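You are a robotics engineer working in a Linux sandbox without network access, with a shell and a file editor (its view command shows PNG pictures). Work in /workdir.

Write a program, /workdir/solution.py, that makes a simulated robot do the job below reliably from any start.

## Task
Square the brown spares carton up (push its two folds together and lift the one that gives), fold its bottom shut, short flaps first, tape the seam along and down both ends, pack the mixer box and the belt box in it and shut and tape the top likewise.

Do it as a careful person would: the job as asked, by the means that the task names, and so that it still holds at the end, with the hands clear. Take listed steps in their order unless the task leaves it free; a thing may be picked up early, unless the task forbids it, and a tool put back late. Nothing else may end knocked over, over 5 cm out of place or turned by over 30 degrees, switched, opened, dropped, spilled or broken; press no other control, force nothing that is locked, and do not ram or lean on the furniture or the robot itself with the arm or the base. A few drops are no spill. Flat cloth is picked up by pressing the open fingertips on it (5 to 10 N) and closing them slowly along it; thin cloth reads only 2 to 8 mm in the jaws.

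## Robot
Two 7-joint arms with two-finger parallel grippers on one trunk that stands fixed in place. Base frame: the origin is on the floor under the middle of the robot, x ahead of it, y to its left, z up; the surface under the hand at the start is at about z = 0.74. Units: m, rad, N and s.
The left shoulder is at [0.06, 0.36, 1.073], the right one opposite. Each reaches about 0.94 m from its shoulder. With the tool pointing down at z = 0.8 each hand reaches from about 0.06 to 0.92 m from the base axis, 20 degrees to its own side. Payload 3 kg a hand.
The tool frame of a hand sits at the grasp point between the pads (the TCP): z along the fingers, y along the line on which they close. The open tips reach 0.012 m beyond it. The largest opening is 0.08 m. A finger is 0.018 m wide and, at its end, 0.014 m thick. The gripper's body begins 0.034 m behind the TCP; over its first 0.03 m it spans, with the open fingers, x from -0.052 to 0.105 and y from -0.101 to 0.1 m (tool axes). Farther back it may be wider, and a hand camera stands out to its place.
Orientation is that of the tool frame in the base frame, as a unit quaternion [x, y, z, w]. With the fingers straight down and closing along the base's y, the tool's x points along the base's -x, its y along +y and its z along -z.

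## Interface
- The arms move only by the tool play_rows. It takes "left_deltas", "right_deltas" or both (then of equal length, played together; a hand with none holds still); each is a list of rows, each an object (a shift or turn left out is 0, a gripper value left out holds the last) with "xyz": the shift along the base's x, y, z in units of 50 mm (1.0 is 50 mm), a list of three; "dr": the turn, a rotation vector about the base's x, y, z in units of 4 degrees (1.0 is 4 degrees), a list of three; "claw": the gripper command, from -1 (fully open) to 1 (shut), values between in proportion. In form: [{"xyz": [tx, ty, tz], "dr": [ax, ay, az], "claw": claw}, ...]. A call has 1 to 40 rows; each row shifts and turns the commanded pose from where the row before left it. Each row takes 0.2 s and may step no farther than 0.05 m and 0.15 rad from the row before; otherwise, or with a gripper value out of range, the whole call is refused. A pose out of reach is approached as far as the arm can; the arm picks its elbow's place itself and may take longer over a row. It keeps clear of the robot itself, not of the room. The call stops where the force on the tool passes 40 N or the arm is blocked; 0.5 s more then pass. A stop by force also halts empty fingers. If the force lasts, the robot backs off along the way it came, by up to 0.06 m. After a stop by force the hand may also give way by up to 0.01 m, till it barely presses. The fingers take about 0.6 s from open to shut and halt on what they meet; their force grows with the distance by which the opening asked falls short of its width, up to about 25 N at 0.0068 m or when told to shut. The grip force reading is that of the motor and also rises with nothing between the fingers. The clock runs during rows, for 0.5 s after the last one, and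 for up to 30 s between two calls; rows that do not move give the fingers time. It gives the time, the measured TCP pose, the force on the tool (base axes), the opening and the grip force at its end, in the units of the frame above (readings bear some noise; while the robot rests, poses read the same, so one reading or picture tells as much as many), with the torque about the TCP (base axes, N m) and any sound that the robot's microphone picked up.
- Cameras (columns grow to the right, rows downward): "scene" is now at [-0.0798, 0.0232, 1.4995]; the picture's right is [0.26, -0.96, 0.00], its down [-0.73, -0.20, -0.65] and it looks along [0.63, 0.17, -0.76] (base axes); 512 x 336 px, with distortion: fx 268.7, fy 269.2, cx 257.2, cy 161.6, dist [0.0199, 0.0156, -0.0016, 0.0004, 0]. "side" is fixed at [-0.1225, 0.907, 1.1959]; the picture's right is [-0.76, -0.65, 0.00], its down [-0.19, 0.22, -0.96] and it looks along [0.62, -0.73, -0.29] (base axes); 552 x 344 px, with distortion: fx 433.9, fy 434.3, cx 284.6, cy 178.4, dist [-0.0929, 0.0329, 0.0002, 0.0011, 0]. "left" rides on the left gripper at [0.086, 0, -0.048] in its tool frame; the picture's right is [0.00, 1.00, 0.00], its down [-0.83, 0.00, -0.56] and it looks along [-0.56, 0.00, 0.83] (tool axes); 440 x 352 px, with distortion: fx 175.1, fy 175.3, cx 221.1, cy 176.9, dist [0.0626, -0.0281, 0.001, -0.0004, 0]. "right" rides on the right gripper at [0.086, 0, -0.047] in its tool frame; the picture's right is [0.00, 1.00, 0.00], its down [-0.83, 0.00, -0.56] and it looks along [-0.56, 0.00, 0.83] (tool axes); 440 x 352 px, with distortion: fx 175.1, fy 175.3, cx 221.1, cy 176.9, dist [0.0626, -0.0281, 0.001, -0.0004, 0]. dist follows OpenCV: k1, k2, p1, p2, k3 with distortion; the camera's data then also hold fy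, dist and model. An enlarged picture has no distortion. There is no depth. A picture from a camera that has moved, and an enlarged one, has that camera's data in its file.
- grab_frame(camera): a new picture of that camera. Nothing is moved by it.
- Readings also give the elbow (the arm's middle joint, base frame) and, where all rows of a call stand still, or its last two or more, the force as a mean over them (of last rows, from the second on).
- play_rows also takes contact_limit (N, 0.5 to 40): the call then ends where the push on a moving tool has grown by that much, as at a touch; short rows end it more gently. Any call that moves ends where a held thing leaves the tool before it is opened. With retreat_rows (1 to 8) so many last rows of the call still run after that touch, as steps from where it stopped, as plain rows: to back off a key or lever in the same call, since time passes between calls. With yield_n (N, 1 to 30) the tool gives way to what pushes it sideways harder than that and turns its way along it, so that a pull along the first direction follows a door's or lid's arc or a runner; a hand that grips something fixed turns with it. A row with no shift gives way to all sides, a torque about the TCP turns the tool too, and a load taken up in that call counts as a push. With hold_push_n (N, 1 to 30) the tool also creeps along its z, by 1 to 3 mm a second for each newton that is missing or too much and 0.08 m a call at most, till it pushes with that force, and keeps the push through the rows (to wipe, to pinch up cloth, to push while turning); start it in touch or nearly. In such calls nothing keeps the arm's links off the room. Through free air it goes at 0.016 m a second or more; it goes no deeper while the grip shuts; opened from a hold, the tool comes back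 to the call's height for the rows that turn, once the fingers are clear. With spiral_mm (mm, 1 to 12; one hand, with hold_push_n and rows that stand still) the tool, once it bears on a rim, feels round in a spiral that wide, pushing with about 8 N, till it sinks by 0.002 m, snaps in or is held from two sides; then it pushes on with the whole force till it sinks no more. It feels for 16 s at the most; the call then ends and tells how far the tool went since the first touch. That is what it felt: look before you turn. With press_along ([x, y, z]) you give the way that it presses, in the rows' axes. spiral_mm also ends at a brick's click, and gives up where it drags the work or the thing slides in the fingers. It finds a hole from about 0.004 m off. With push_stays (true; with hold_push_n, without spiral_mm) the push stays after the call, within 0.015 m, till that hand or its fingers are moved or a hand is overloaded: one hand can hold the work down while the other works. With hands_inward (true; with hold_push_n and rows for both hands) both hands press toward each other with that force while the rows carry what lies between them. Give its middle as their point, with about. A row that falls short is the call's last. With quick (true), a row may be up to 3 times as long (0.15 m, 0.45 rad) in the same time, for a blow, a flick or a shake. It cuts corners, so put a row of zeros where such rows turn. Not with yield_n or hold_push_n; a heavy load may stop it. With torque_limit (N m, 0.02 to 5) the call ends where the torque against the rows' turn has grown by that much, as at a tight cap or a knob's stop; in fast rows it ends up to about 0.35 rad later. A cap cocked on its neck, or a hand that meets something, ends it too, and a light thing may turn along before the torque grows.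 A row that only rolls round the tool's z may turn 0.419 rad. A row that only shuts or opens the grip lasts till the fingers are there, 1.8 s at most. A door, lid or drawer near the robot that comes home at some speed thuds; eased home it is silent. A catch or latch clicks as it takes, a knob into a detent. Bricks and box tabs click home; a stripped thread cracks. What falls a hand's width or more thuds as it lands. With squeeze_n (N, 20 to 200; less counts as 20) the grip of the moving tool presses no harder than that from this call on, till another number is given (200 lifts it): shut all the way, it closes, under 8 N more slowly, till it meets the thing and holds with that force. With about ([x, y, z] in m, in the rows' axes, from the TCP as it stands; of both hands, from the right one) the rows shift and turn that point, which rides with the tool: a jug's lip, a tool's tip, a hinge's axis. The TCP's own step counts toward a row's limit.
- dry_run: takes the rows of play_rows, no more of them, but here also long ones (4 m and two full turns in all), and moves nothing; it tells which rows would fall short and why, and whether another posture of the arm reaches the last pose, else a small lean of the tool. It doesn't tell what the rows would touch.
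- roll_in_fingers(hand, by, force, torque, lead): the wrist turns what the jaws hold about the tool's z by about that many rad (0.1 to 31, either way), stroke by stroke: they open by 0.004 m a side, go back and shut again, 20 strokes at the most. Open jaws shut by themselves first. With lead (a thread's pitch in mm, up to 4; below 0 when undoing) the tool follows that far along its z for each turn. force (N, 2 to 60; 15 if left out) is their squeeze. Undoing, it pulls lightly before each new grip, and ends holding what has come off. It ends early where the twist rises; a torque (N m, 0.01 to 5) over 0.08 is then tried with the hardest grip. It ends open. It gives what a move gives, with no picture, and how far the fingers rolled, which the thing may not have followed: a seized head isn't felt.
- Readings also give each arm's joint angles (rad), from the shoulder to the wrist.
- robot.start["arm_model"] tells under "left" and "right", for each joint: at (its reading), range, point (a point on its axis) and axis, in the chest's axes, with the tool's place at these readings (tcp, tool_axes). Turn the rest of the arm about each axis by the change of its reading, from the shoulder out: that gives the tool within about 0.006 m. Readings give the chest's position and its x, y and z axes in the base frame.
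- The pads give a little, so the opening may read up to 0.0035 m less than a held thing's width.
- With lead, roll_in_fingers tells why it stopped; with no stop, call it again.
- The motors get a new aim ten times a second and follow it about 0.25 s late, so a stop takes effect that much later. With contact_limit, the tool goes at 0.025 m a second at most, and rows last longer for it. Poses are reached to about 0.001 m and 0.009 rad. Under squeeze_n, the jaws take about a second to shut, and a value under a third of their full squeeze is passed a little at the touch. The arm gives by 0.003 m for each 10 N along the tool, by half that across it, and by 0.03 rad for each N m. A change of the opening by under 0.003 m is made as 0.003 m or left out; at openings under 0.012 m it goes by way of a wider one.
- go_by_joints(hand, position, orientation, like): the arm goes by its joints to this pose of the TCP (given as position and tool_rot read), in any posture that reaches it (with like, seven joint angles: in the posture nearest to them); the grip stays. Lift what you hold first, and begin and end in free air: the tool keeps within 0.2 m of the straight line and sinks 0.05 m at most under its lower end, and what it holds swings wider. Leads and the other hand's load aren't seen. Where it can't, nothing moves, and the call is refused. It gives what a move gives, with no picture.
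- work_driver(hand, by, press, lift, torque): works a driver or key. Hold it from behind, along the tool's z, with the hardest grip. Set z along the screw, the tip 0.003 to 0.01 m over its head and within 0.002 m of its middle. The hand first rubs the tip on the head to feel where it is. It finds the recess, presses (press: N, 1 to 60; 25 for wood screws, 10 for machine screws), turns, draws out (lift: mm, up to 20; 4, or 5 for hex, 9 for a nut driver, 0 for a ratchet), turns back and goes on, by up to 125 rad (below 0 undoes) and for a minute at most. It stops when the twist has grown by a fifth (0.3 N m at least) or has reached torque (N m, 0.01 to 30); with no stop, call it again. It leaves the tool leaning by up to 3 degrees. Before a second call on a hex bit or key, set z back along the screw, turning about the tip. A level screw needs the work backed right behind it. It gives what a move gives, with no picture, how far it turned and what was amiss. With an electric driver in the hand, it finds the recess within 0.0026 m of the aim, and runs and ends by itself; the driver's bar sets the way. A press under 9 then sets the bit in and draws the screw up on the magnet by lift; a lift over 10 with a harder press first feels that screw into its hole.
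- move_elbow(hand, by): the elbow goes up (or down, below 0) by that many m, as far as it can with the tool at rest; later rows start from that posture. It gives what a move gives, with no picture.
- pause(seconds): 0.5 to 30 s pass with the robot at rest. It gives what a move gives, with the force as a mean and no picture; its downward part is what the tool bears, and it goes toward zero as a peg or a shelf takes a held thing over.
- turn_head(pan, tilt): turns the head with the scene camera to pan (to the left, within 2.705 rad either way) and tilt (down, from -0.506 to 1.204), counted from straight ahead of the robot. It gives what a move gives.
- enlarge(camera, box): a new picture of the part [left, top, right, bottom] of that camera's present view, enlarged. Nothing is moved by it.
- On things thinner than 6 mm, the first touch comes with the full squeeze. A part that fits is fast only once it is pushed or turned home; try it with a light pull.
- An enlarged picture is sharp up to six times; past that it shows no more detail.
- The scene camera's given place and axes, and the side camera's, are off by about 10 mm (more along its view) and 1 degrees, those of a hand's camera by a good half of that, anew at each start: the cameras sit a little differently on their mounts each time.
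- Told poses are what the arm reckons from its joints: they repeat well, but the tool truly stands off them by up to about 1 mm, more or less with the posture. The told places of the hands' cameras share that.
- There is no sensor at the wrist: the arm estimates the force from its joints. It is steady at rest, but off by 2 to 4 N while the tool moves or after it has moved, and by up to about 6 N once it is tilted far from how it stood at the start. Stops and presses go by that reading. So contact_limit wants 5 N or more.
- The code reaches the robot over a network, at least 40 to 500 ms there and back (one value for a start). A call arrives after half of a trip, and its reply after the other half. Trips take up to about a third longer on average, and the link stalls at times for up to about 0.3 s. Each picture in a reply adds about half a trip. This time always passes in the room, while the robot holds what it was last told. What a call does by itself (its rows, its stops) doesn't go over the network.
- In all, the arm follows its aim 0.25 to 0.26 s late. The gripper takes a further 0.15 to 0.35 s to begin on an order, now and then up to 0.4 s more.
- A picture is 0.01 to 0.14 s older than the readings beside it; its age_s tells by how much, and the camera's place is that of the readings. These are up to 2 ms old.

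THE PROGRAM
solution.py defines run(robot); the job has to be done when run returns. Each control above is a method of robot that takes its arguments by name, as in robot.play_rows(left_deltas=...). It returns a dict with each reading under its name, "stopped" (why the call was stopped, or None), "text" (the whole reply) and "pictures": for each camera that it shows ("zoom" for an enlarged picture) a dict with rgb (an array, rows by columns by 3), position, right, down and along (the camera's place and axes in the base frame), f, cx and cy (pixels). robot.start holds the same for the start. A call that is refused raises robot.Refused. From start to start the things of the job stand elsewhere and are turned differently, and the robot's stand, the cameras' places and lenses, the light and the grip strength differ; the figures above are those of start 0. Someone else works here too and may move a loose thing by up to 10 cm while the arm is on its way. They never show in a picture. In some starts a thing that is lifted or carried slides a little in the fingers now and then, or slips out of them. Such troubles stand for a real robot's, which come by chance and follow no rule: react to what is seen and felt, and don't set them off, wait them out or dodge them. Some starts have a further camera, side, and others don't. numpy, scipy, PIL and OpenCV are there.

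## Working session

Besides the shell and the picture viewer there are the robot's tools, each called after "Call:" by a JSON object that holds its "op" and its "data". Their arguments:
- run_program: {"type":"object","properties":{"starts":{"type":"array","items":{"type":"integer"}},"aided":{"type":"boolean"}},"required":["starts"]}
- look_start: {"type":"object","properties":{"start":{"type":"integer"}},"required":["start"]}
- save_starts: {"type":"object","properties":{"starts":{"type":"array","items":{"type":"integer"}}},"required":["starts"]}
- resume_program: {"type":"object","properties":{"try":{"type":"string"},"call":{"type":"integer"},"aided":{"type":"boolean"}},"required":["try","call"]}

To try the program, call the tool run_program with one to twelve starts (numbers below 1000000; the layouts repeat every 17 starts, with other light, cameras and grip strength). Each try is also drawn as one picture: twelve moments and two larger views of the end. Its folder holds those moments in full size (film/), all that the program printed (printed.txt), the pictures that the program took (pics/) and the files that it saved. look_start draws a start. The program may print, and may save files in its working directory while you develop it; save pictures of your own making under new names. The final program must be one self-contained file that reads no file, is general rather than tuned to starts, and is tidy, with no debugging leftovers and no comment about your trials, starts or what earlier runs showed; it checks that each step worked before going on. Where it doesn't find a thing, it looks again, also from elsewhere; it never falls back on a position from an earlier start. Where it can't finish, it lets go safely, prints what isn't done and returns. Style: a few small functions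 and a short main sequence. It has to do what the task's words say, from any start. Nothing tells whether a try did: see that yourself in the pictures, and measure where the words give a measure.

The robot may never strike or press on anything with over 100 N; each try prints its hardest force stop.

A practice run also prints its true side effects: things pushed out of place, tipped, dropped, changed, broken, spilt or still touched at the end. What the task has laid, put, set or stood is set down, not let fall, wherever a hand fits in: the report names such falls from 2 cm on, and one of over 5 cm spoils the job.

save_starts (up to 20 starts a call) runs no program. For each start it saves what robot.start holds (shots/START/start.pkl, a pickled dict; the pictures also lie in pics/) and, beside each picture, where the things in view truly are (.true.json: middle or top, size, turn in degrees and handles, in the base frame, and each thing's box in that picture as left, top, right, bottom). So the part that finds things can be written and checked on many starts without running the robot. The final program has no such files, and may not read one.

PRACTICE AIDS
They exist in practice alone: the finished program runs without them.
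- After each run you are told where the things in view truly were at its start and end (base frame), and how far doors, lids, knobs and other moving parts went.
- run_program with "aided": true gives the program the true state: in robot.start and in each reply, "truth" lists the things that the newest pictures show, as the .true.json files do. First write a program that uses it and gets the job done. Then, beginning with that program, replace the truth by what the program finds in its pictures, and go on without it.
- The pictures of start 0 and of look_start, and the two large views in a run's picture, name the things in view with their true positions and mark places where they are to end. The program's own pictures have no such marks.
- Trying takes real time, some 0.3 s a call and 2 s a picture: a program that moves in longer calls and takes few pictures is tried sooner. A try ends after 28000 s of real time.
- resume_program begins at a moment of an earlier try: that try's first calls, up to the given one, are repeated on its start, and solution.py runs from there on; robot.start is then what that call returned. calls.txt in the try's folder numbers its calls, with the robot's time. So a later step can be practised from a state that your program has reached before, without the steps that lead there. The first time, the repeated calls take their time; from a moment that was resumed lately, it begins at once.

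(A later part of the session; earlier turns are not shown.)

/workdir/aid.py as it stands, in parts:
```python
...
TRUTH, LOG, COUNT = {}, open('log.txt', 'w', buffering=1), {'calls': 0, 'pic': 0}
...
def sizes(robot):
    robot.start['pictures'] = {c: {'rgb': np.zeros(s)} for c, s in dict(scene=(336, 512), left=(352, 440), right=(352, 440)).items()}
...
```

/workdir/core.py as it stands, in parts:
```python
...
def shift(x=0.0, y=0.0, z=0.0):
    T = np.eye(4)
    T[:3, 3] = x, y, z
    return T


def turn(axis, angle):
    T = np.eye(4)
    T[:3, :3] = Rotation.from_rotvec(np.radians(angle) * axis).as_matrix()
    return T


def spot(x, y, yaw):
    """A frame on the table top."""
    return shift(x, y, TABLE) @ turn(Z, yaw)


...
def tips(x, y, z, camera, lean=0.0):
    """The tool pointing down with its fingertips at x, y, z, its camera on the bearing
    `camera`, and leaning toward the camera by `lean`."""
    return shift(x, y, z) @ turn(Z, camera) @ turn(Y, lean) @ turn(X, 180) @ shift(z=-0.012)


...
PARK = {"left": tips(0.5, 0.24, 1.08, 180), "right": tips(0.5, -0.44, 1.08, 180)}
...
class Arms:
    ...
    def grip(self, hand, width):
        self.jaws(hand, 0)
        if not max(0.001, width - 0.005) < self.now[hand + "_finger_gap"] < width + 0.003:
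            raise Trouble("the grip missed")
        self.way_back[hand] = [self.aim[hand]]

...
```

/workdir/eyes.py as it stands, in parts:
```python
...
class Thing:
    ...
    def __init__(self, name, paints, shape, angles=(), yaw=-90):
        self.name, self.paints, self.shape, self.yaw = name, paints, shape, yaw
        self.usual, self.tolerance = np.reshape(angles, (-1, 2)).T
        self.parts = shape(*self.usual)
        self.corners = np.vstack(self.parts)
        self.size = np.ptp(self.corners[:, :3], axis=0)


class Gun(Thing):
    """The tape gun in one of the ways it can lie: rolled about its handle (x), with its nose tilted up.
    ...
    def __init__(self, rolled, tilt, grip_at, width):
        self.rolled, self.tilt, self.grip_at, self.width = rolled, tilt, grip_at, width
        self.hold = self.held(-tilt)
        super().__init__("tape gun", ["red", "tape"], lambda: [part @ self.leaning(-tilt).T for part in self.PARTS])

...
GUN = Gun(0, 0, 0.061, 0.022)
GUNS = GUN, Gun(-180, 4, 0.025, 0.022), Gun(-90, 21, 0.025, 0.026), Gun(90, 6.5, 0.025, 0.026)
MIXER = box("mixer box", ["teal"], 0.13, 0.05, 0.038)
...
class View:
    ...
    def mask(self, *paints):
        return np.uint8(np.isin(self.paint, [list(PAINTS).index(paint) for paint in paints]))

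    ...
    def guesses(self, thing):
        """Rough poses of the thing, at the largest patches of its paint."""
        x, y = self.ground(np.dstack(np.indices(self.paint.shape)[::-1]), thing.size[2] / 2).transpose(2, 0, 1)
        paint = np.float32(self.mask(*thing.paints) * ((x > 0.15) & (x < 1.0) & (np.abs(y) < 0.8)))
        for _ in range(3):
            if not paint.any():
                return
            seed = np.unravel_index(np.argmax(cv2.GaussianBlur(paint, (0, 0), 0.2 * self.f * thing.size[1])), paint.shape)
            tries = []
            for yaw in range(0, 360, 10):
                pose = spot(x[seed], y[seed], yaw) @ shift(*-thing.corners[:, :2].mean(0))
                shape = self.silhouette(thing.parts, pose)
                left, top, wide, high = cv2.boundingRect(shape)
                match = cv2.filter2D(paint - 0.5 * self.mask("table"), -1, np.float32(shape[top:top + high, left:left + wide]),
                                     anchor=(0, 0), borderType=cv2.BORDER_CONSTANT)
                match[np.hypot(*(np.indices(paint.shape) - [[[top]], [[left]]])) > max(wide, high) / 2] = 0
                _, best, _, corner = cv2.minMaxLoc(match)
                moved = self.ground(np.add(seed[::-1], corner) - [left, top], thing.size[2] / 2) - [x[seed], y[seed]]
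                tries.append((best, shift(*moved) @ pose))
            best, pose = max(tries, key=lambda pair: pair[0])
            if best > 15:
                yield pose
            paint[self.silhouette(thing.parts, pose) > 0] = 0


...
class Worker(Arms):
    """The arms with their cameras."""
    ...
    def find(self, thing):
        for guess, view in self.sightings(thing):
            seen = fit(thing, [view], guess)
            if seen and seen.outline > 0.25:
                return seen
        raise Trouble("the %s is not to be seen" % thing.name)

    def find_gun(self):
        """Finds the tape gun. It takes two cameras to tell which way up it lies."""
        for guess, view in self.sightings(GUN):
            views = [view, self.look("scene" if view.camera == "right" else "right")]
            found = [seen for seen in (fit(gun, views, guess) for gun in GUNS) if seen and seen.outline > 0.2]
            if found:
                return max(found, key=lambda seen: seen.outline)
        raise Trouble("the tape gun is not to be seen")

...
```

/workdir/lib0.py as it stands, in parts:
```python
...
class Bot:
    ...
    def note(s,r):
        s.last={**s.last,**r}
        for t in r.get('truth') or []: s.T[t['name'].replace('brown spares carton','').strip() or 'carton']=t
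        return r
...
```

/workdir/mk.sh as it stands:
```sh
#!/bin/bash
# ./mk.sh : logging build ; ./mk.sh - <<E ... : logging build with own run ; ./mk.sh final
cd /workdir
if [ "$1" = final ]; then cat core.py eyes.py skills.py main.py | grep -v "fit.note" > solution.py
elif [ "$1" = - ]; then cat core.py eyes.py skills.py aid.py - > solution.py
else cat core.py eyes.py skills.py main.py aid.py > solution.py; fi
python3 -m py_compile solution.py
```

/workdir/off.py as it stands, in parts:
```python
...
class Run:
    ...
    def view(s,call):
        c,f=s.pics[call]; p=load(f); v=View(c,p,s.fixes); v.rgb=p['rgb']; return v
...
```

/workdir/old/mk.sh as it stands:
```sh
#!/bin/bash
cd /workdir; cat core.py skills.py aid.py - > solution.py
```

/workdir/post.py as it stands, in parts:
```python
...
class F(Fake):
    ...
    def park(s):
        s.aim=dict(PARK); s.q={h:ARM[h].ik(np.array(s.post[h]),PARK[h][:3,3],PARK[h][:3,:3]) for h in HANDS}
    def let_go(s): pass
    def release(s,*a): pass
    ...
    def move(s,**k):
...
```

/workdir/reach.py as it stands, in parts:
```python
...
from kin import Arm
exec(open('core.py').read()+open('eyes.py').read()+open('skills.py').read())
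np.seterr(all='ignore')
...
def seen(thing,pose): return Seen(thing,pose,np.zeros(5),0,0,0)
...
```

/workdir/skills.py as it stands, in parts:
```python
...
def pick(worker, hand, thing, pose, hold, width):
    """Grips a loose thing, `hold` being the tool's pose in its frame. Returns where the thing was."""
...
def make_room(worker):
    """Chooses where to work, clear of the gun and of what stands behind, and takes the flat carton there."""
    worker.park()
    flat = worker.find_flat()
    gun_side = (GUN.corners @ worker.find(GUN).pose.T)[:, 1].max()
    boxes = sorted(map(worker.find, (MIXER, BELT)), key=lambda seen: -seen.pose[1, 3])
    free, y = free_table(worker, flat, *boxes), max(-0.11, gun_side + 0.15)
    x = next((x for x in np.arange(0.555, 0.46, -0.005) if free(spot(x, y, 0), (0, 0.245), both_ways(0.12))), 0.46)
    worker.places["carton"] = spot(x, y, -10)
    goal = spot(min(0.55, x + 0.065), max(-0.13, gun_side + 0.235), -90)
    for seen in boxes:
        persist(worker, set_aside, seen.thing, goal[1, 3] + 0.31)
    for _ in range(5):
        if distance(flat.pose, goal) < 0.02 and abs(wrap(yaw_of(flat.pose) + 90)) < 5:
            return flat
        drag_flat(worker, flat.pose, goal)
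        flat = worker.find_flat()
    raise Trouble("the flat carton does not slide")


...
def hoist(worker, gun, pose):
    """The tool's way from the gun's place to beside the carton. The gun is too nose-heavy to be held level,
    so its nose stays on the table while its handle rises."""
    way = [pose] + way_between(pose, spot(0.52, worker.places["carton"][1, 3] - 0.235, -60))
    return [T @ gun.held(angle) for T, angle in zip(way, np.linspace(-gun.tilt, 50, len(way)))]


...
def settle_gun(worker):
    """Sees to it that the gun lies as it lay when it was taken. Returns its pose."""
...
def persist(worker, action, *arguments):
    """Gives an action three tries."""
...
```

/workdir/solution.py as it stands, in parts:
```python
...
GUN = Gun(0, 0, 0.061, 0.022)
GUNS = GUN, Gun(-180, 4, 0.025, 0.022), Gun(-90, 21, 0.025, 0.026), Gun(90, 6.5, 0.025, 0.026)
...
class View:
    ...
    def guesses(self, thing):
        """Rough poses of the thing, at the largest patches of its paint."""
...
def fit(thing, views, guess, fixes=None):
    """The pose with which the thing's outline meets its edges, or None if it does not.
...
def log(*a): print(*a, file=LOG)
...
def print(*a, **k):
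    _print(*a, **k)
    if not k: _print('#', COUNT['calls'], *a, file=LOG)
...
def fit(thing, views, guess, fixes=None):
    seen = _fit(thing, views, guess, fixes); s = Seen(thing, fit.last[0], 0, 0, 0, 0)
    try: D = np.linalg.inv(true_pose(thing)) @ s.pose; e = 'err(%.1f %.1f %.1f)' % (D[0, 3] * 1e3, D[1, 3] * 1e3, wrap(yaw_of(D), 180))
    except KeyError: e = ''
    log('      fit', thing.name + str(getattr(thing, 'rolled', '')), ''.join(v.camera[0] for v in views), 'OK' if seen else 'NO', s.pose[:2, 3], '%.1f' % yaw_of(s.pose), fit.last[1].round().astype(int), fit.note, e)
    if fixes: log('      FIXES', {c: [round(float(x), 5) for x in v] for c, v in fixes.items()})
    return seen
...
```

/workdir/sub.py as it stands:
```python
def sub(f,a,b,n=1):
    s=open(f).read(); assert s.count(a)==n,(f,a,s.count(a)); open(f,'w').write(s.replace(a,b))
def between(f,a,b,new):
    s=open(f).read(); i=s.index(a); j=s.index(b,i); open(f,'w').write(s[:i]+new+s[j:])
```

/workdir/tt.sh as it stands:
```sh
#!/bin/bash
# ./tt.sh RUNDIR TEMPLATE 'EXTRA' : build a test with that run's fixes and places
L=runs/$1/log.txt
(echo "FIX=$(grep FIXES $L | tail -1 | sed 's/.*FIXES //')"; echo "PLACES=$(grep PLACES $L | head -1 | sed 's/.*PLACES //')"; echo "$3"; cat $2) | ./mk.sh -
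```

```bash
cd /workdir && python3 - <<'E'
from sub import sub
sub('eyes.py','super().__init__("tape gun", ["red", "tape"], lambda','super().__init__("tape gun", ["red", "tape", "card"], lambda')
sub('eyes.py','''"""Rough poses of the thing, at the largest patches of its paint."""''','''"""Rough poses of the thing, at the largest patches of its two main paints."""''')
sub('eyes.py','paint = np.float32(self.mask(*thing.paints) * (','paint = np.float32(self.mask(*thing.paints[:2]) * (')
E
cat guntest.py | head -40; ls runs | grep -E "^(079|080|073_start77|085_start96)"
```

```text
import json,sys,glob
exec(open('core.py').read()+open('eyes.py').read())
np.seterr(all='ignore')
def view(f,cam='scene'):
    j=json.load(open(f[:-4]+'.json')); j['rgb']=cv2.imread(f)[...,::-1]
    return View(cam,j,{c:np.zeros(6) for c in ('scene','left','right')})
G=(GUN,)+FALLEN_GUNS
for a in sys.argv[1:]:
    run,w,z=a.split(':'); W,V=(view(f'runs/{run}/pics/{n}_zoom.png') for n in (w,z))
    for g0 in G[:1]+G[2:3]:
        guess=min(W.guesses(g0),key=lambda T:T[1,3])
        print(a,g0.rolled,end=' ')
        for g in G:
            s=fit(g,[V],guess); print('| %4d'%g.rolled,'OK' if s else 'NO',fit.note[1:],end=' ')
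        print()
073_start77
079_start69
080_start69
085_start96
```

```bash
cd /workdir && cat > lietest.py <<'E'
from off import *
from multiprocessing import Pool
def job(p):
    try: R=Run(p[5:])
    except IndexError: R=Run(p[5:],ast.literal_eval(re.search(r'FIX=(.*)',open(p+'/solution.py').read())[1]))
    L=R.log.split('\n'); out=[]
    for i,l in enumerate(L):
        if 'fit tape gun0 sr' not in l and 'fit tape gun0 rs' not in l: continue
        pics=[int(x.split()[0]) for x in L[:i] if re.match(r'\d+ +pic ',x)][-3:]
        if pics[-1] not in R.pics: continue
        V=[R.view(c) for c in pics]; guess=min(V[0].guesses(GUN),key=lambda T:T[1,3]); row=[]
        for paints in (['red','tape'],['red','tape','card']):
            for g in GUNS:
                g.paints=paints; s=fit(g,V[1:],guess); row.append(fit.note[-1]*(1 if s else -1))
        out.append((pics[-1],row))
        if len(out)>=N: break
    return p,out
N=int(sys.argv[1])
if __name__=='__main__':
    P=[p for d in sys.argv[2:] for p in sorted(glob.glob('runs/%s*'%d))]
    for p,out in Pool().map(job,P):
        for c,row in out: print(p[5:].ljust(13),c,' '.join('%5.2f'%r for r in row[:4]),'|',' '.join('%5.2f'%r for r in row[4:]))
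E
python3 lietest.py 3 091_start69 096
```

```text
091_start69   126  0.46 -0.22  0.26 -0.12 |  0.61  0.36 -0.30 -0.19
091_start69   175  0.44 -0.19  0.25 -0.11 |  0.61  0.37 -0.31 -0.20
091_start69   305  0.45 -0.21  0.25 -0.10 |  0.60 -0.33 -0.31 -0.18
096_start101  146  0.35 -0.14  0.25 -0.21 |  0.53 -0.30  0.33 -0.22
096_start101  195  0.35 -0.15  0.25 -0.21 |  0.53  0.32  0.34 -0.20
096_start101  326  0.36 -0.16  0.25 -0.21 |  0.52  0.32  0.33 -0.23
096_start52   125  0.46 -0.21  0.27 -0.11 |  0.59 -0.32 -0.30 -0.18
096_start52   174  0.47 -0.23  0.26 -0.13 |  0.62 -0.36  0.32 -0.19
096_start52   304  0.46 -0.24  0.25 -0.10 |  0.60  0.39  0.33 -0.20
096_start58   149  0.40 -0.19  0.32 -0.14 |  0.55  0.35  0.36 -0.23
096_start58   199  0.40 -0.16  0.29 -0.14 |  0.56  0.34 -0.34 -0.20
096_start58   329  0.39 -0.17  0.30 -0.14 |  0.55 -0.32  0.35 -0.21
096_start77   146  0.40 -0.18  0.31 -0.13 |  0.56  0.33  0.37 -0.22
096_start77   195  0.46 -0.32  0.26  0.30 |  0.56 -0.29  0.36 -0.18
096_start77   197  0.40 -0.17  0.30 -0.15 |  0.56  0.34  0.40 -0.22
096_start84   146  0.34 -0.16  0.23 -0.18 |  0.48  0.32  0.32 -0.21
096_start84   196  0.34 -0.15  0.23 -0.21 |  0.51 -0.30  0.34 -0.21
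096_start84   333  0.34 -0.16  0.24 -0.17 |  0.49 -0.30  0.33 -0.18
096_start96   137  0.36 -0.26  0.27 -0.19 |  0.57  0.35  0.38 -0.21
096_start96   157 -0.06 -0.05 -0.05 -0.05 | -0.28 -0.29 -0.14 -0.13
096_start96   173  0.28 -0.23 -0.15  0.20 |  0.48 -0.29 -0.21 -0.24
```

```bash
cd /workdir && python3 - <<'E'
from sub import sub
sub('eyes.py','for gun in GUNS) if seen and seen.outline > 0.2]','for gun in GUNS) if seen and seen.outline > 0.3]')
sub('skills.py','GUN.corners @ worker.find(GUN).pose.T','GUN.corners @ worker.find_gun().pose.T')
E
cat > fliptest.txt <<'E'
def lay_as(worker, lie, place):
    pose = settle_gun(worker); gun = GUN
    way = hoist(worker, gun, pick(worker, "right", gun, pose, gun.hold, gun.width))
    right = spot(0.53, worker.places["carton"][1, 3] - 0.25, -60) @ tips(0, 0, 0.236 - 0.036, 180, -70)
    left = right @ shift(0.072 + 0.036) @ turn(Y, -90)
    worker.move(right=way + [right], step=0.02, swing=0.08)
    pre = -lie.rolled
    worker.move(left=[left @ shift(z=-0.07), left], gap=0.08, step=0.025, settle=2)
    worker.grip("left", gun.width); worker.release("right")
    worker.move(right=[right @ shift(z=-0.09)])
    a = 180 if lie.rolled == -180 else lie.rolled
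    worker.move(left=[left @ turn(Z, a * k) for k in (0.5, 1)], swing=0.1)
    worker.move(right=[right @ shift(GUN.grip_at - lie.grip_at, 0, z) for z in (-0.07, 0)], step=0.02, settle=2)
    worker.grip("right", lie.width)
    worker.way_back["right"] = hoist(worker, lie, place)[::-1]
    worker.release("left", 0.05)
    worker.move(left=[shift(0, y) @ left @ shift(z=-0.07) @ turn(Z, a * k) for y, k in ((0, 1), (0.15, 0.5))] + [PARK["left"]])
    worker.let_go()
def run(robot):
    sizes(robot); w = Worker(robot)
    w.fixes.update({c: np.array(v) for c, v in FIX.items()}); w.places.update({k: spot(*v) for k, v in PLACES.items()})
    w.park(); w.places['gun'] = settle_gun(w)
    for i, place in LIES:
        try:
            lay_as(w, GUNS[i], spot(*place)); log('--- laid as', GUNS[i].rolled, TRUTH['red tape gun'])
            persist(w, settle_gun); log('--- settled', TRUTH['red tape gun'])
        except Trouble as t: print('GAVE UP', t); w.let_go()
E
grep "=====" runs/096_start52/log.txt | cut -c1-70 | sed -n 5,7p
./tt.sh 096_start52 fliptest.txt 'LIES=[(1,(.48,-.42,-35)),(3,(.5,-.45,-20)),(2,(.5,-.43,-40))]'
```

```text
===== tape the bottom after call 107 PLACES {'carton': [0.555, -0.11, 
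===== lay it on its end after call 174 PLACES {'carton': [0.555, -0.11
===== stand it upright after call 191 PLACES {'carton': [0.555, -0.11,
```

Call:
{"op": "resume_program", "data": {"try": "096_start52", "call": 174, "aided": true}}

```text
start 52: the program ran to its end; ended at 628 s after 117 calls; force stops 1, the hardest at 47 N; side effects: none; picture: runs/097_start52/film.png
truly, at the start (base frame, m): brown spares carton middle [0.585, -0.035, 0.742], turned -90.0 degrees; mixer box middle [0.559, 0.243, 0.759], turned 63.0 degrees; brown spares carton inside top [0.54, -0.035, 0.818], turned -90.0 degrees; belt box middle [0.736, 0.246, 0.757], turned 80.0 degrees; brown spares carton back wall middle [0.585, -0.185, 0.751], turned to 178.0 degrees (shut 90.0, open 0.0); brown spares carton back top flap middle [0.674, -0.185, 0.751], turned to 0.0 degrees (shut 90.0, open 0.0); brown spares carton back bottom flap middle [0.496, -0.185, 0.751], turned to 0.0 degrees (shut 90.0, open 0.0); brown spares carton front top flap middle [0.674, -0.035, 0.742], turned to 0.0 degrees (shut 90.0, open 0.0); brown spares carton left wall middle [0.585, 0.0, 0.748], turned to 2.0 degrees (shut 90.0, open 0.0); red tape gun middle [0.619, -0.436, 0.769], turned 10.0 degrees; brown spares carton left top flap middle [0.67, 0.0, 0.748], turned to 0.0 degrees (shut 90.0, open 0.0); brown spares carton front bottom flap middle [0.496, -0.035, 0.742], turned to 0.0 degrees (shut 90.0, open 0.0); brown spares carton left bottom flap middle [0.5, 0.0, 0.748], turned to 0.0 degrees (shut 90.0, open 0.0)
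truly, at the end (base frame, m): brown spares carton middle [0.54, -0.14, 0.866], turned 10.0 degrees; mixer box middle [0.559, 0.243, 0.759], turned 63.0 degrees; brown spares carton inside top [0.527, -0.064, 0.911], turned 10.0 degrees; belt box middle [0.736, 0.246, 0.757], turned 80.0 degrees; brown spares carton back bottom flap middle [0.527, -0.025, 0.917], turned to 90.2 degrees (shut 90.0, open 0.0); brown spares carton back wall middle [0.521, 0.013, 0.866], turned to 92.6 degrees (shut 90.0, open 0.0); red tape gun middle [0.562, -0.294, 0.789], turned -92.0 degrees; brown spares carton left bottom flap middle [0.458, -0.077, 0.913], turned to 90.5 degrees (shut 90.0, open 0.0); brown spares carton front bottom flap middle [0.534, -0.102, 0.917], turned to 90.3 degrees (shut 90.0, open 0.0); brown spares carton back top flap middle [0.521, 0.012, 0.778], turned to 1.5 degrees (shut 90.0, open 0.0); brown spares carton right wall middle [0.641, -0.045, 0.866], turned to 87.4 degrees (shut 90.0, open 0.0); brown spares carton left wall middle [0.42, -0.082, 0.866], turned to 87.4 degrees (shut 90.0, open 0.0); brown spares carton front top flap middle [0.54, -0.14, 0.778], turned to -0.0 degrees (shut 90.0, open 0.0)
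truly, parts that move: brown spares carton back wall turns from 90 (shut) to 0 (open) degrees: 178 at the start, 45 to 178 on the way, 92.6 at the end; brown spares carton back top flap turns from 90 (shut) to 0 (open) degrees: 0 at the start, -0.1 to 1.6 on the way, 1.5 at the end; brown spares carton back bottom flap turns from 90 (shut) to 0 (open) degrees: 0 at the start, -2.2 to 90.3 on the way, 90.2 at the end; brown spares carton front top flap turns from 90 (shut) to 0 (open) degrees: 0 at the start, -0.1 to 1.2 on the way, -0 at the end; brown spares carton left wall turns from 90 (shut) to 0 (open) degrees: 2 at the start, 2 to 135 on the way, 87.4 at the end; brown spares carton left top flap turns from 90 (shut) to 0 (open) degrees: 0 at the start, 0 to 0 on the way, -0 at the end; brown spares carton front bottom flap turns from 90 (shut) to 0 (open) degrees: 0 at the start, 0 to 90.3 on the way, 90.3 at the end; brown spares carton left bottom flap turns from 90 (shut) to 0 (open) degrees: 0 at the start, 0 to 152.9 on the way, 90.5 at the end
GAVE UP the grip missed
GAVE UP stopped in row 19 (right hand): the force on the tool passed its limit at 47 N (the readings are from after the stop); the commanded pose is now the measured one
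```

```bash
cd /workdir && grep -v " pic " runs/097_start52/log.txt | sed -E 's/ (Bb|Bt|fbf|ftf|lbf|ltf|lw|rbf)=[-0-9]+//g; s/0\.([0-9])/.\1/g; s/ +/ /g; s/\[\.5[0-9]*, -\.1[0-9]*, \.86[0-9]\] y[0-9]+ t90//; s/\{.name.: .red tape gun.,//' | grep -vE "release|fit tape gun.* NO" | cut -c1-200 | sed -n 1,100p
```

```text
1 park:192 t396 L[.5 .24 1.092] F[-1 0 -3] g75.1 R[ .5 -.44 1.092] F[-2 0 -1] g75.5 |  
2 look:469 turn_head t397 |  
 fit tape gun0 sr OK [ .534 -.473] 1.2 [] (370, .94, .0, 17803, .61) err(.8 -1.8 .2)
 fit tape gun0 sr OK [ .534 -.473] 1.3 [] (375, .95, .0, 17782, .62) err(.9 -1.9 .3)
 fit tape gun-180 sr OK [ .534 -.468] 3.7 [] (228, .6, .021, 15117, .36) err(1.1 3.3 2.7)
10 pick:569 t403 R[ .594 -.462 .84 ] F[-1 -1 -2] g79.9 |  
 fit tape gun0 r OK [ .532 -.472] 9.7 [] (268, .94, .0, 13672, .68) err(-1.2 -1.1 -.3)
12 pick:571 t407 R[ .592 -.462 .767] F[-1 -1 -2] g79.9 |  
13 grip:156 t409 R[ .592 -.462 .768] F[-2 0 -1] g22.1 | GUN h[60 0 -2] sag.3 tw.1  
14 lay_as:1139 t416 R[ .536 -.371 .945] F[-1 -2 -7] g21.8 | GUN h[61 1 -1] sag-.1 tw-.1  
15 lay_as:1141 t422 L[ .517 -.337 1.044] F[-2 2 -4] g79.9 | GUN h[61 0 0] sag-.7 tw.0  
16 grip:156 t423 L[ .517 -.337 1.044] F[ 0 1 -3] g22.1 | GUN h[61 0 -1] sag-.3 tw.4  
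18 lay_as:1143 t426 R[ .578 -.443 .976] F[-1 0 -1] g75.5 |  
19 lay_as:1145 t434 L[ .516 -.338 1.044] F[-2 2 -2] g22.1 |  
20 lay_as:1146 t436 R[ .53 -.36 .979] F[ 0 -1 -3] g75.5 |  
21 grip:156 t439 R[ .53 -.36 .979] F[ 1 -1 -4] g22.1 | GUN h[25 0 4] sag.1 tw-21.1  
23 lay_as:1150 t448 L[.5 .24 1.092] F[ 1 0 -1] g5.0 | GUN h[25 1 4] sag.2 tw-2.9  
25 put_back:174 t453 R[ .501 -.434 .801] F[-1 -1 -4] g22.1 | GUN h[25 1 -1] sag12.2 tw-21.6  
26 set_down:167 t455 R[ .501 -.434 .766] F[-1 1 1] g22.1 | GUN h[24 1 4] sag.4 tw-21.3  STOP in row 2 (right hand): the force on the tool changed by as much as was asked; the commanded 
29 withdraw:188 t461 R[ .496 -.431 1.06 ] F[-1 0 -3] g75.1 |  
30 park:192 t463 L[.5 .24 1.091] F[ 0 2 -3] g74.8 R[ .5 -.44 1.092] F[-1 -1 -2] g75.1 |  
31 park:197 go_by_joints t465 [ .38 -.29 -.11 2.33 -.03 1.1 .29] |  
32 park:197 go_by_joints t466 [-.23 -.32 .04 2.36 .02 1.1 -.2 ] |  
--- laid as -180  'centre': [.548, -.487, .767], 'size': [.307, .125, .058], 'yaw': -35.0, 'tilt': 176, 'foot_top_z': [.727, .808], 'handles': [[.482, -.419, .761]]}
 fit tape gun-180 sr OK [ .482 -.422] -35.6 [] (324, .89, .0, 1524, .52) err(1.4 -2.1 -.6)
40 pick:569 t474 R[ .503 -.436 .84 ] F[-1 1 -2] g79.9 |  
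 fit tape gun-180 r OK [ .482 -.42 ] -34.9 [] (212, .98, .001, 2164, .62) err(.5 -.3 .1)
42 pick:571 t478 R[ .503 -.434 .761] F[-1 0 -1] g79.9 |  
43 grip:156 t480 R[ .503 -.434 .761] F[-2 0 -1] g22.1 | GUN h[26 0 -1] sag.2 tw-21.4  
44 turn_gun_over:943 t485 R[ .536 -.37 .98 ] F[ 0 -1 -7] g22.1 | GUN h[26 0 -1] sag1.5 tw-2.8  
45 turn_gun_over:944 t491 L[ .523 -.349 1.047] F[-1 0 -2] g79.9 | GUN h[26 0 -1] sag1.5 tw-2.8  
46 grip:156 t493 L[ .523 -.349 1.047] F[-1 1 -1] g22.1 | GUN h[26 0 -1] sag1.5 tw-2.8  
48 turn_gun_over:947 t495 R[ .578 -.443 1.011] F[ 0 0 -3] g75.1 |  
49 turn_gun_over:948 t503 L[ .524 -.349 1.047] F[-2 2 -2] g22.1 |  
50 turn_gun_over:949 t506 R[ .542 -.381 .946] F[ 0 -1 -3] g75.1 |  
51 grip:156 t507 R[ .542 -.381 .946] F[ 0 -2 -2] g22.1 | GUN h[63 0 1] sag-.6 tw.1  
53 turn_gun_over:953 t517 L[.5 .24 1.092] F[-2 0 -1] g5.0 | GUN h[62 0 1] sag-1.1 tw.4  
55 put_back:174 t524 R[ .594 -.461 .808] F[-1 1 -4] g21.8 | GUN h[62 0 1] sag-1.3 tw-.1  
56 set_down:167 t526 R[ .594 -.462 .768] F[-2 0 -5] g22.1 | GUN h[61 0 -1] sag.2 tw-.1  STOP in row 2 (right hand): the force on the tool changed by as much as was asked; the commanded 
59 withdraw:188 t532 R[ .593 -.461 1.06 ] F[-1 0 -1] g74.8 |  
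60 park:192 t534 L[.5 .24 1.092] F[ 0 1 -2] g75.1 R[ .5 -.44 1.092] F[-2 0 -1] g74.8 |  
61 park:197 go_by_joints t535 [ .35 -.29 -.08 2.33 -.02 1.1 .29] |  
62 park:197 go_by_joints t537 [-.23 -.32 .04 2.36 .02 1.1 -.19] |  
 fit tape gun0 sr OK [ .536 -.474] 1.8 [] (357, .92, .0, 17813, .59) err(1.3 -1.7 .8)
--- settled  'centre': [.623, -.439, .769], 'size': [.307, .125, .058], 'yaw': 1.0, 'tilt': 0, 'foot_top_z': [.74, .798], 'handles': [[.534, -.473, .769]]}
 fit tape gun0 sr OK [ .536 -.475] 1.9 [] (361, .95, .0, 17818, .59) err(1.5 -1.8 .9)
 fit tape gun-180 sr OK [ .535 -.469] 31.2 [] (231, .63, .023, 15090, .37) err(1.4 3.4 21.2)
69 pick:569 t542 R[ .596 -.463 .84 ] F[-1 0 -1] g79.6 |  
 fit tape gun0 r OK [ .535 -.474] 1.7 [] (269, .94, .001, 13676, .68) err(.9 -.7 .7)
71 pick:571 t546 R[ .595 -.463 .767] F[-1 0 -1] g79.6 |  
72 grip:156 t548 R[ .595 -.463 .767] F[ 0 0 -1] g22.1 | GUN h[62 1 -2] sag.3 tw-.4  
73 lay_as:1139 t555 R[ .536 -.371 .945] F[-1 -2 -7] g21.8 | GUN h[63 0 -1] sag-.6 tw.4  
74 lay_as:1141 t561 L[ .517 -.337 1.045] F[-3 2 -3] g79.9 | GUN h[63 0 -1] sag-.3 tw.3  
75 grip:156 t563 L[ .517 -.337 1.044] F[-3 1 -3] g22.1 | GUN h[63 0 -1] sag-.4 tw.3  
77 lay_as:1143 t566 R[ .579 -.444 .975] F[-2 -1 -3] g75.1 |  
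78 lay_as:1145 t570 L[ .517 -.337 1.044] F[-2 0 -2] g22.1 |  
79 lay_as:1146 t573 R[ .53 -.361 .978] F[ 3 -5 -6] g75.1 |  
80 grip:156 t574 R[ .529 -.361 .978] F[ 0 -6 -3] g34.0 |  
# 80 GAVE UP the grip missed
82 withdraw:188 t579 R[ .569 -.426 1.061] F[ 1 0 -3] g75.5 |  
83 put_back:174 t583 L[ .516 -.337 1.085] F[-2 1 -7] g22.1 |  
84 set_down:167 t586 L[ .516 -.337 1.043] F[-2 1 -7] g22.1 |  
87 park:192 t592 L[.5 .24 1.092] F[-2 -2 -1] g74.8 R[ .501 -.439 1.092] F[-1 0 -1] g75.5 |  
 fit tape gun-90 rs OK [ .571 -.237] 114.5 [] (63, .68, .0, 5092, .2) err(35.3 7.7 26.5)
100 survey:486 t604 L[.531 .49 1.092] F[ 0 0 -2] g74.8 R[ .529 -.69 1.091] F[-2 0 -1] g75.5 |  
 fit tape gun-90 rs OK [ .565 -.203] -92.5 [] (99, .93, .036, 1332, .41) err(2.3 .0 -.5)
112 pick:569 t618 R[ .568 -.223 .9 ] F[-1 1 4] g79.9 er.24 |  STOP in row 19 (right hand): the force on the tool passed its limit at 47 N (the readings are fro 
# 112 GAVE UP stopped in row 19 (right hand): the force on the tool passed its limit at 47 N (the readings are from after the stop); the commanded pose is now the measured one
115 withdraw:188 t622 R[ .566 -.199 1.06 ] F[-2 0 -2] g75.1 er.21 |  
116 park:192 t626 L[.499 .24 1.092] F[-1 1 -3] g74.8 R[ .5 -.441 1.092] F[-1 0 -1] g75.1 |  
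117 park:197 go_by_joints t628 [-.24 -.32 .05 2.36 .02 1.1 -.2 ] |  
```

View /workdir/runs/097_start52/film.png

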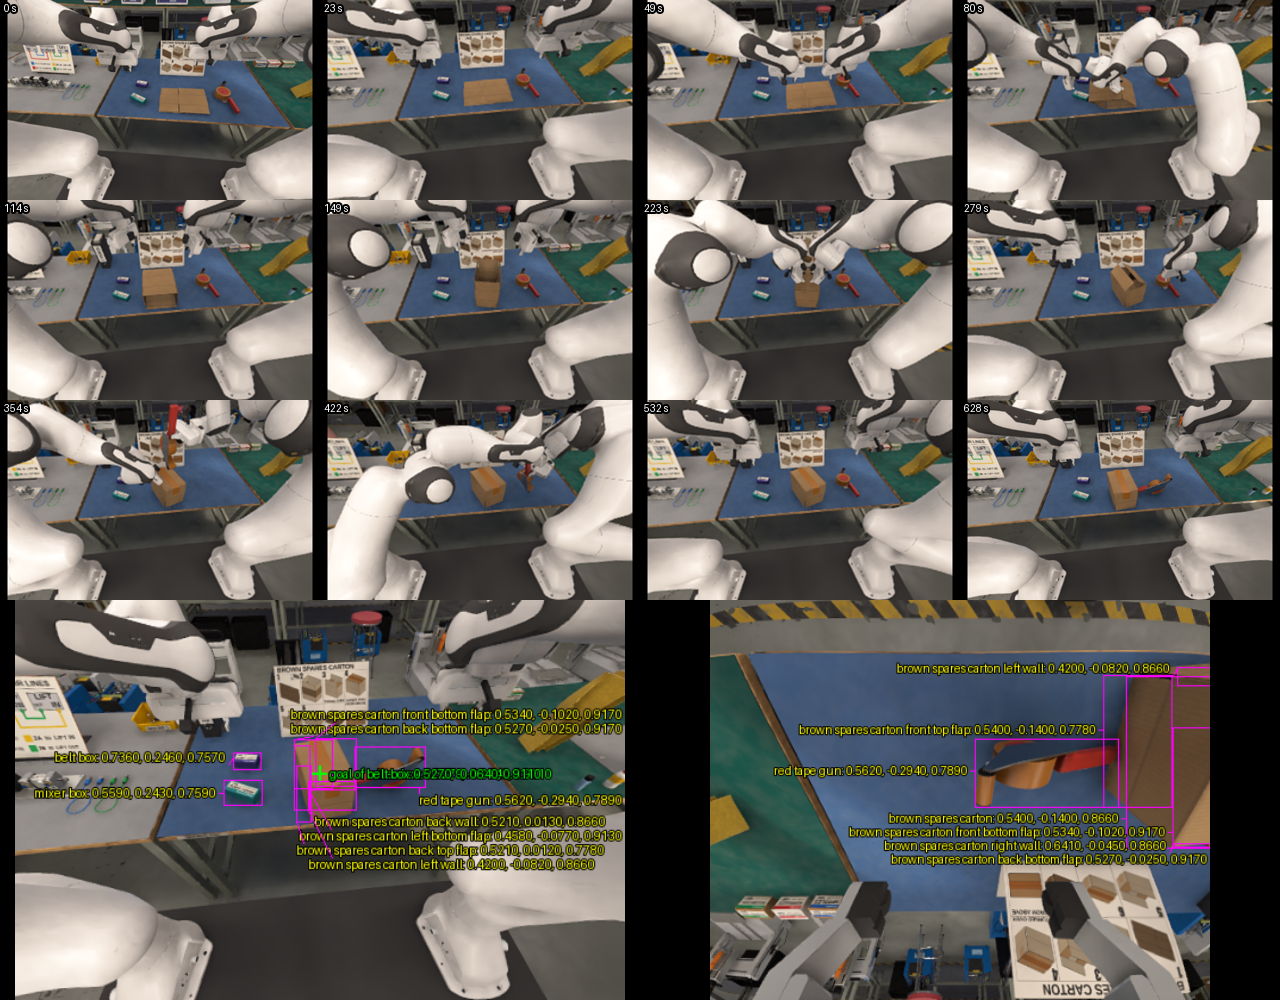

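```bash
cd /workdir && python3 - <<'E'
from sub import sub
sub('eyes.py','Gun(-90, 21, 0.025, 0.026), Gun(90, 6.5, 0.025, 0.026)','Gun(-90, 21, 0.02, 0.034), Gun(90, 6.5, 0.02, 0.034)')
E
./tt.sh 096_start52 fliptest.txt 'LIES=[(3,(.5,-.45,-20)),(2,(.5,-.43,-40))]'
cat > gl.sh <<'E'
#!/bin/bash
grep -v " pic " runs/$1/log.txt | sed -E 's/ (Bb|Bt|fbf|ftf|lbf|ltf|lw|rbf)=[-0-9]+//g; s/0\.([0-9])/.\1/g; s/ +/ /g; s/\[\.5[0-9]*, -\.1[0-9]*, \.86[0-9]\] y[0-9]+ t90//; s/\{.name.: .red tape gun.,//' | grep -E "${2:-^---|^#|STOP|fit tape gun.* sr OK|grip:}" | cut -c1-150
E
chmod +x gl.sh
```

```text
(no output)
```

Call:
{"op": "resume_program", "data": {"try": "096_start52", "call": 174, "aided": true}}

```text
start 52: the program ran to its end; ended at 476 s after 57 calls; force stops 1, the hardest at 40 N; side effects: none; picture: runs/098_start52/film.png
truly, at the start (base frame, m): brown spares carton middle [0.585, -0.035, 0.742], turned -90.0 degrees; mixer box middle [0.559, 0.243, 0.759], turned 63.0 degrees; brown spares carton inside top [0.54, -0.035, 0.818], turned -90.0 degrees; belt box middle [0.736, 0.246, 0.757], turned 80.0 degrees; brown spares carton back wall middle [0.585, -0.185, 0.751], turned to 178.0 degrees (shut 90.0, open 0.0); brown spares carton back top flap middle [0.674, -0.185, 0.751], turned to 0.0 degrees (shut 90.0, open 0.0); brown spares carton back bottom flap middle [0.496, -0.185, 0.751], turned to 0.0 degrees (shut 90.0, open 0.0); brown spares carton front top flap middle [0.674, -0.035, 0.742], turned to 0.0 degrees (shut 90.0, open 0.0); brown spares carton left wall middle [0.585, 0.0, 0.748], turned to 2.0 degrees (shut 90.0, open 0.0); red tape gun middle [0.619, -0.436, 0.769], turned 10.0 degrees; brown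 spares carton left top flap middle [0.67, 0.0, 0.748], turned to 0.0 degrees (shut 90.0, open 0.0); brown spares carton front bottom flap middle [0.496, -0.035, 0.742], turned to 0.0 degrees (shut 90.0, open 0.0); brown spares carton left bottom flap middle [0.5, 0.0, 0.748], turned to 0.0 degrees (shut 90.0, open 0.0)
truly, at the end (base frame, m): brown spares carton middle [0.494, -0.111, 0.866], turned -10.0 degrees; mixer box middle [0.559, 0.243, 0.759], turned 63.0 degrees; brown spares carton inside top [0.507, -0.035, 0.911], turned -10.0 degrees; belt box middle [0.736, 0.246, 0.757], turned 80.0 degrees; brown spares carton back bottom flap middle [0.52, 0.001, 0.917], turned to 90.3 degrees (shut 90.0, open 0.0); brown spares carton back wall middle [0.527, 0.039, 0.866], turned to 92.6 degrees (shut 90.0, open 0.0); brown spares carton left bottom flap middle [0.437, -0.025, 0.913], turned to 90.5 degrees (shut 90.0, open 0.0); red tape gun middle [0.535, -0.272, 0.789], turned -82.0 degrees; brown spares carton right bottom flap middle [0.583, -0.047, 0.913], turned to 90.0 degrees (shut 90.0, open 0.0); brown spares carton left wall middle [0.4, -0.017, 0.866], turned to 87.4 degrees (shut 90.0, open 0.0); brown spares carton front bottom flap middle [0.501, -0.073, 0.917], turned to 90.3 degrees (shut 90.0, open 0.0); brown spares carton back top flap middle [0.527, 0.039, 0.778], turned to 0.6 degrees (shut 90.0, open 0.0); brown spares carton right wall middle [0.621, -0.055, 0.866], turned to 87.4 degrees (shut 90.0, open 0.0); brown spares carton left top flap middle [0.4, -0.017, 0.782], turned to -0.0 degrees (shut 90.0, open 0.0); brown spares carton right top flap middle [0.621, -0.055, 0.782], turned to -0.0 degrees (shut 90.0, open 0.0)
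truly, parts that move: brown spares carton back wall turns from 90 (shut) to 0 (open) degrees: 178 at the start, 92.6 to 178 on the way, 92.6 at the end; brown spares carton back top flap turns from 90 (shut) to 0 (open) degrees: 0 at the start, 0 to 0.6 on the way, 0.6 at the end; brown spares carton back bottom flap turns from 90 (shut) to 0 (open) degrees: 0 at the start, 0 to 90.3 on the way, 90.3 at the end; brown spares carton front top flap turns from 90 (shut) to 0 (open) degrees: 0 at the start, 0 to 1.2 on the way, 1.1 at the end; brown spares carton left wall turns from 90 (shut) to 0 (open) degrees: 2 at the start, 2 to 87.4 on the way, 87.4 at the end; brown spares carton left top flap turns from 90 (shut) to 0 (open) degrees: 0 at the start, 0 to 0 on the way, -0 at the end; brown spares carton front bottom flap turns from 90 (shut) to 0 (open) degrees: 0 at the start, 0 to 90.3 on the way, 90.3 at the end; brown spares carton left bottom flap turns from 90 (shut) to 0 (open) degrees: 0 at the start, 0 to 90.7 on the way, 90.5 at the end
GAVE UP stopped in row 8 (left hand): the force on the tool passed its limit at 40 N (the readings are from after the stop); the commanded pose is now the measured one
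GAVE UP the tape gun is not to be seen
```

```bash
cd /workdir && ./gl.sh 098_start52 "lay_as|^#|STOP|grip:|put_back|set_down|release|fit tape gun-90" | head -34
```

```text
 fit tape gun-90 sr NO [ .523 -.472] 29.0 [] (205, .57, .029, 15607, .3) err(-1.2 1.0 19.0)
 fit tape gun-90 sr NO [ .521 -.473] 27.9 [] (215, .6, .03, 15622, .31) err(-11.8 .5 17.9)
13 grip:156 t409 R[ .595 -.461 .768] F[ 0 0 -2] g22.1 | GUN h[63 1 -1] sag.3 tw-.1  
14 lay_as:1139 t416 R[ .536 -.37 .945] F[-1 -1 -7] g21.8 | GUN h[64 0 0] sag-.1 tw.5  
15 lay_as:1141 t422 L[ .517 -.338 1.045] F[-2 -1 -2] g79.9 | GUN h[64 0 0] sag-.6 tw.2  
16 grip:156 t424 L[ .517 -.338 1.044] F[-2 2 -1] g22.1 | GUN h[64 0 0] sag-.2 tw-.4  
17 release:162 t425 R[ .536 -.37 .945] F[ 0 -1 -2] g75.5 |  
18 lay_as:1143 t427 R[ .578 -.443 .976] F[ 0 1 -2] g75.5 |  
19 lay_as:1145 t431 L[ .517 -.337 1.045] F[-3 -1 -1] g22.1 |  
20 lay_as:1146 t433 R[ .536 -.369 .987] F[-1 1 -2] g75.5 |  STOP in row 8 (left hand): the force on the tool passed its limit at 40 N (the readings ar
# 20 GAVE UP stopped in row 8 (left hand): the force on the tool passed its limit at 40 N (the readings are from after the stop); the commanded pose i
21 release:162 t434 R[ .536 -.372 .986] F[ 0 -2 -4] g75.5 |  
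23 put_back:174 t440 L[ .517 -.338 1.085] F[-1 0 -6] g22.1 |  
24 set_down:167 t443 L[ .517 -.337 1.043] F[-1 2 -6] g22.1 |  
25 release:162 t445 L[ .517 -.338 1.043] F[-2 2 -2] g75.5 | [.494, -.111, .866] y-10 t90 
26 release:162 t446 L[ .517 -.338 1.043] F[-2 2 -2] g75.5 | [.494, -.111, .866] y-10 t90 
 fit tape gun-90 sr NO [ .544 -.102] -8.6 [] (74, .73, .276, 9331, .15) err(-73.9 33.2 73.4)
 fit tape gun-90 sr OK [ .524 -.193] 127.3 [] (177, .67, .06, 23485, .24) err(12.8 1.2 29.3)
 fit tape gun-90 sr NO [ .622 -.406] 128.5 [] (54, .29, .275, -522, .09) err(237.4 68.2 3.5)
 fit tape gun-90 lr NO [ .584 -.297] 145.3 [] (18, .31, .248, -129, .05) err(124.5 46.1 47.3)
 fit tape gun-90 lr NO [ .554 -.325] 47.5 [] (20, .51, .291, 1276, .07) err(148.5 12.9 -5.5)
 fit tape gun-90 lr OK [ .431 -.108] -29.0 [] (44, .75, .042, 7301, .09) err(-84.1 -79.4 53.0)
 fit tape gun-90 rs NO [ .589 -.306] 112.4 [] (35, .3, .186, 1417, .12) err(133.7 49.6 14.4)
 fit tape gun-90 rs NO [ 1. -.27] 83.7 [] (3, .75, .0, -750, .01) err(155.6 461.6 -14.3)
 fit tape gun-90 sr NO [.631 .025] -64.8 [] (34, .27, .512, 16591, .06) err(-187.5 137.1 17.2)
 fit tape gun-90 sr NO [ .525 -.195] 127.5 [] (125, .76, .245, 16053, .23) err(15.4 1.8 29.5)
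 fit tape gun-90 sr NO [ .564 -.438] 10.3 [] (155, .8, .429, -4705, .26) err(261.9 6.1 2.3)
 fit tape gun-90 lr NO [ 1.16 -.314] -16.0 [] (0, .0, .0, -1165, .0) err(221.4 613.7 -78.0)
 fit tape gun-90 rs NO [ .519 -.182] -81.4 [] (88, .81, .09, 815, .4) err(2.0 -1.9 .6)
 fit tape gun-90 rs NO [ 1.038 -.357] 133.5 [] (3, .75, .039, -616, .02) err(247.7 487.0 35.5)
# 54 GAVE UP the tape gun is not to be seen
55 release:162 t473 L[.53 .489 1.091] F[-1 1 -3] g75.5 | [.494, -.111, .866] y-10 t90 
56 release:162 t474 R[ .53 -.69 1.092] F[-2 0 -2] g75.5 | [.494, -.111, .866] y-10 t90 
```

```bash
cd /workdir && python3 - <<'E'
from sub import sub
sub('fliptest.txt','''    pre = -lie.rolled
    worker.move(left=[left @ shift(z=-0.07), left], gap=0.08, step=0.025, settle=2)
    worker.grip("left", gun.width); worker.release("right")''','''    left = left @ shift(z=-0.005)
    pre = turn(Z, -lie.rolled)
    worker.move(left=[left @ shift(z=-0.07), left @ shift(z=-0.07) @ pre, left @ pre], gap=0.08, step=0.025, settle=2)
    worker.grip("left", lie.width); worker.release("right")''')
sub('fliptest.txt','''    a = 180 if lie.rolled == -180 else lie.rolled
    worker.move(left=[left @ turn(Z, a * k) for k in (0.5, 1)], swing=0.1)''','''    a = 0
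    worker.move(left=[left @ turn(Z, -lie.rolled * k) for k in (0.5, 0)], swing=0.1)''')
E
./tt.sh 096_start52 fliptest.txt 'LIES=[(3,(.5,-.45,-20)),(2,(.5,-.43,-40))]'
```

```text
(no output)
```

Call:
{"op": "resume_program", "data": {"try": "096_start52", "call": 174, "aided": true}}

```text
start 52: the program ran to its end; ended at 676 s after 132 calls; force stops 0; side effects: none; picture: runs/099_start52/film.png
truly, at the start (base frame, m): brown spares carton middle [0.585, -0.035, 0.742], turned -90.0 degrees; mixer box middle [0.559, 0.243, 0.759], turned 63.0 degrees; brown spares carton inside top [0.54, -0.035, 0.818], turned -90.0 degrees; belt box middle [0.736, 0.246, 0.757], turned 80.0 degrees; brown spares carton back wall middle [0.585, -0.185, 0.751], turned to 178.0 degrees (shut 90.0, open 0.0); brown spares carton back top flap middle [0.674, -0.185, 0.751], turned to 0.0 degrees (shut 90.0, open 0.0); brown spares carton back bottom flap middle [0.496, -0.185, 0.751], turned to 0.0 degrees (shut 90.0, open 0.0); brown spares carton front top flap middle [0.674, -0.035, 0.742], turned to 0.0 degrees (shut 90.0, open 0.0); brown spares carton left wall middle [0.585, 0.0, 0.748], turned to 2.0 degrees (shut 90.0, open 0.0); red tape gun middle [0.619, -0.436, 0.769], turned 10.0 degrees; brown spares carton left top flap middle [0.67, 0.0, 0.748], turned to 0.0 degrees (shut 90.0, open 0.0); brown spares carton front bottom flap middle [0.496, -0.035, 0.742], turned to 0.0 degrees (shut 90.0, open 0.0); brown spares carton left bottom flap middle [0.5, 0.0, 0.748], turned to 0.0 degrees (shut 90.0, open 0.0)
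truly, at the end (base frame, m): brown spares carton middle [0.583, -0.179, 0.866], turned 22.0 degrees; mixer box middle [0.559, 0.243, 0.759], turned 63.0 degrees; brown spares carton inside top [0.554, -0.108, 0.911], turned 22.0 degrees; belt box middle [0.736, 0.246, 0.757], turned 80.0 degrees; brown spares carton front bottom flap middle [0.568, -0.144, 0.917], turned to 90.3 degrees (shut 90.0, open 0.0); brown spares carton left bottom flap middle [0.489, -0.136, 0.913], turned to 90.7 degrees (shut 90.0, open 0.0); red tape gun middle [0.622, -0.439, 0.769], turned 11.0 degrees; brown spares carton back wall middle [0.53, -0.035, 0.866], turned to 92.6 degrees (shut 90.0, open 0.0); brown spares carton back bottom flap middle [0.545, -0.07, 0.917], turned to 90.3 degrees (shut 90.0, open 0.0); brown spares carton left wall middle [0.453, -0.149, 0.866], turned to 87.4 degrees (shut 90.0, open 0.0); brown spares carton right bottom flap middle [0.624, -0.077, 0.913], turned to 90.0 degrees (shut 90.0, open 0.0); brown spares carton right wall middle [0.66, -0.064, 0.866], turned to 87.4 degrees (shut 90.0, open 0.0); brown spares carton front top flap middle [0.583, -0.178, 0.778], turned to 1.2 degrees (shut 90.0, open 0.0); brown spares carton back top flap middle [0.531, -0.035, 0.778], turned to 0.4 degrees (shut 90.0, open 0.0); brown spares carton left top flap middle [0.453, -0.149, 0.782], turned to -0.0 degrees (shut 90.0, open 0.0)
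truly, parts that move: brown spares carton back wall turns from 90 (shut) to 0 (open) degrees: 178 at the start, 92.6 to 178 on the way, 92.6 at the end; brown spares carton back top flap turns from 90 (shut) to 0 (open) degrees: 0 at the start, 0 to 0.4 on the way, 0.4 at the end; brown spares carton back bottom flap turns from 90 (shut) to 0 (open) degrees: 0 at the start, 0 to 90.3 on the way, 90.3 at the end; brown spares carton front top flap turns from 90 (shut) to 0 (open) degrees: 0 at the start, 0 to 1.2 on the way, 1.2 at the end; brown spares carton left wall turns from 90 (shut) to 0 (open) degrees: 2 at the start, 2 to 87.4 on the way, 87.4 at the end; brown spares carton left top flap turns from 90 (shut) to 0 (open) degrees: 0 at the start, 0 to 0 on the way, -0 at the end; brown spares carton front bottom flap turns from 90 (shut) to 0 (open) degrees: 0 at the start, 0 to 90.3 on the way, 90.3 at the end; brown spares carton left bottom flap turns from 90 (shut) to 0 (open) degrees: 0 at the start, 0 to 90.7 on the way, 90.7 at the end
Trouble: stopped in row 6 (right hand): the held thing left the tool; the commanded pose is now the measured one
```

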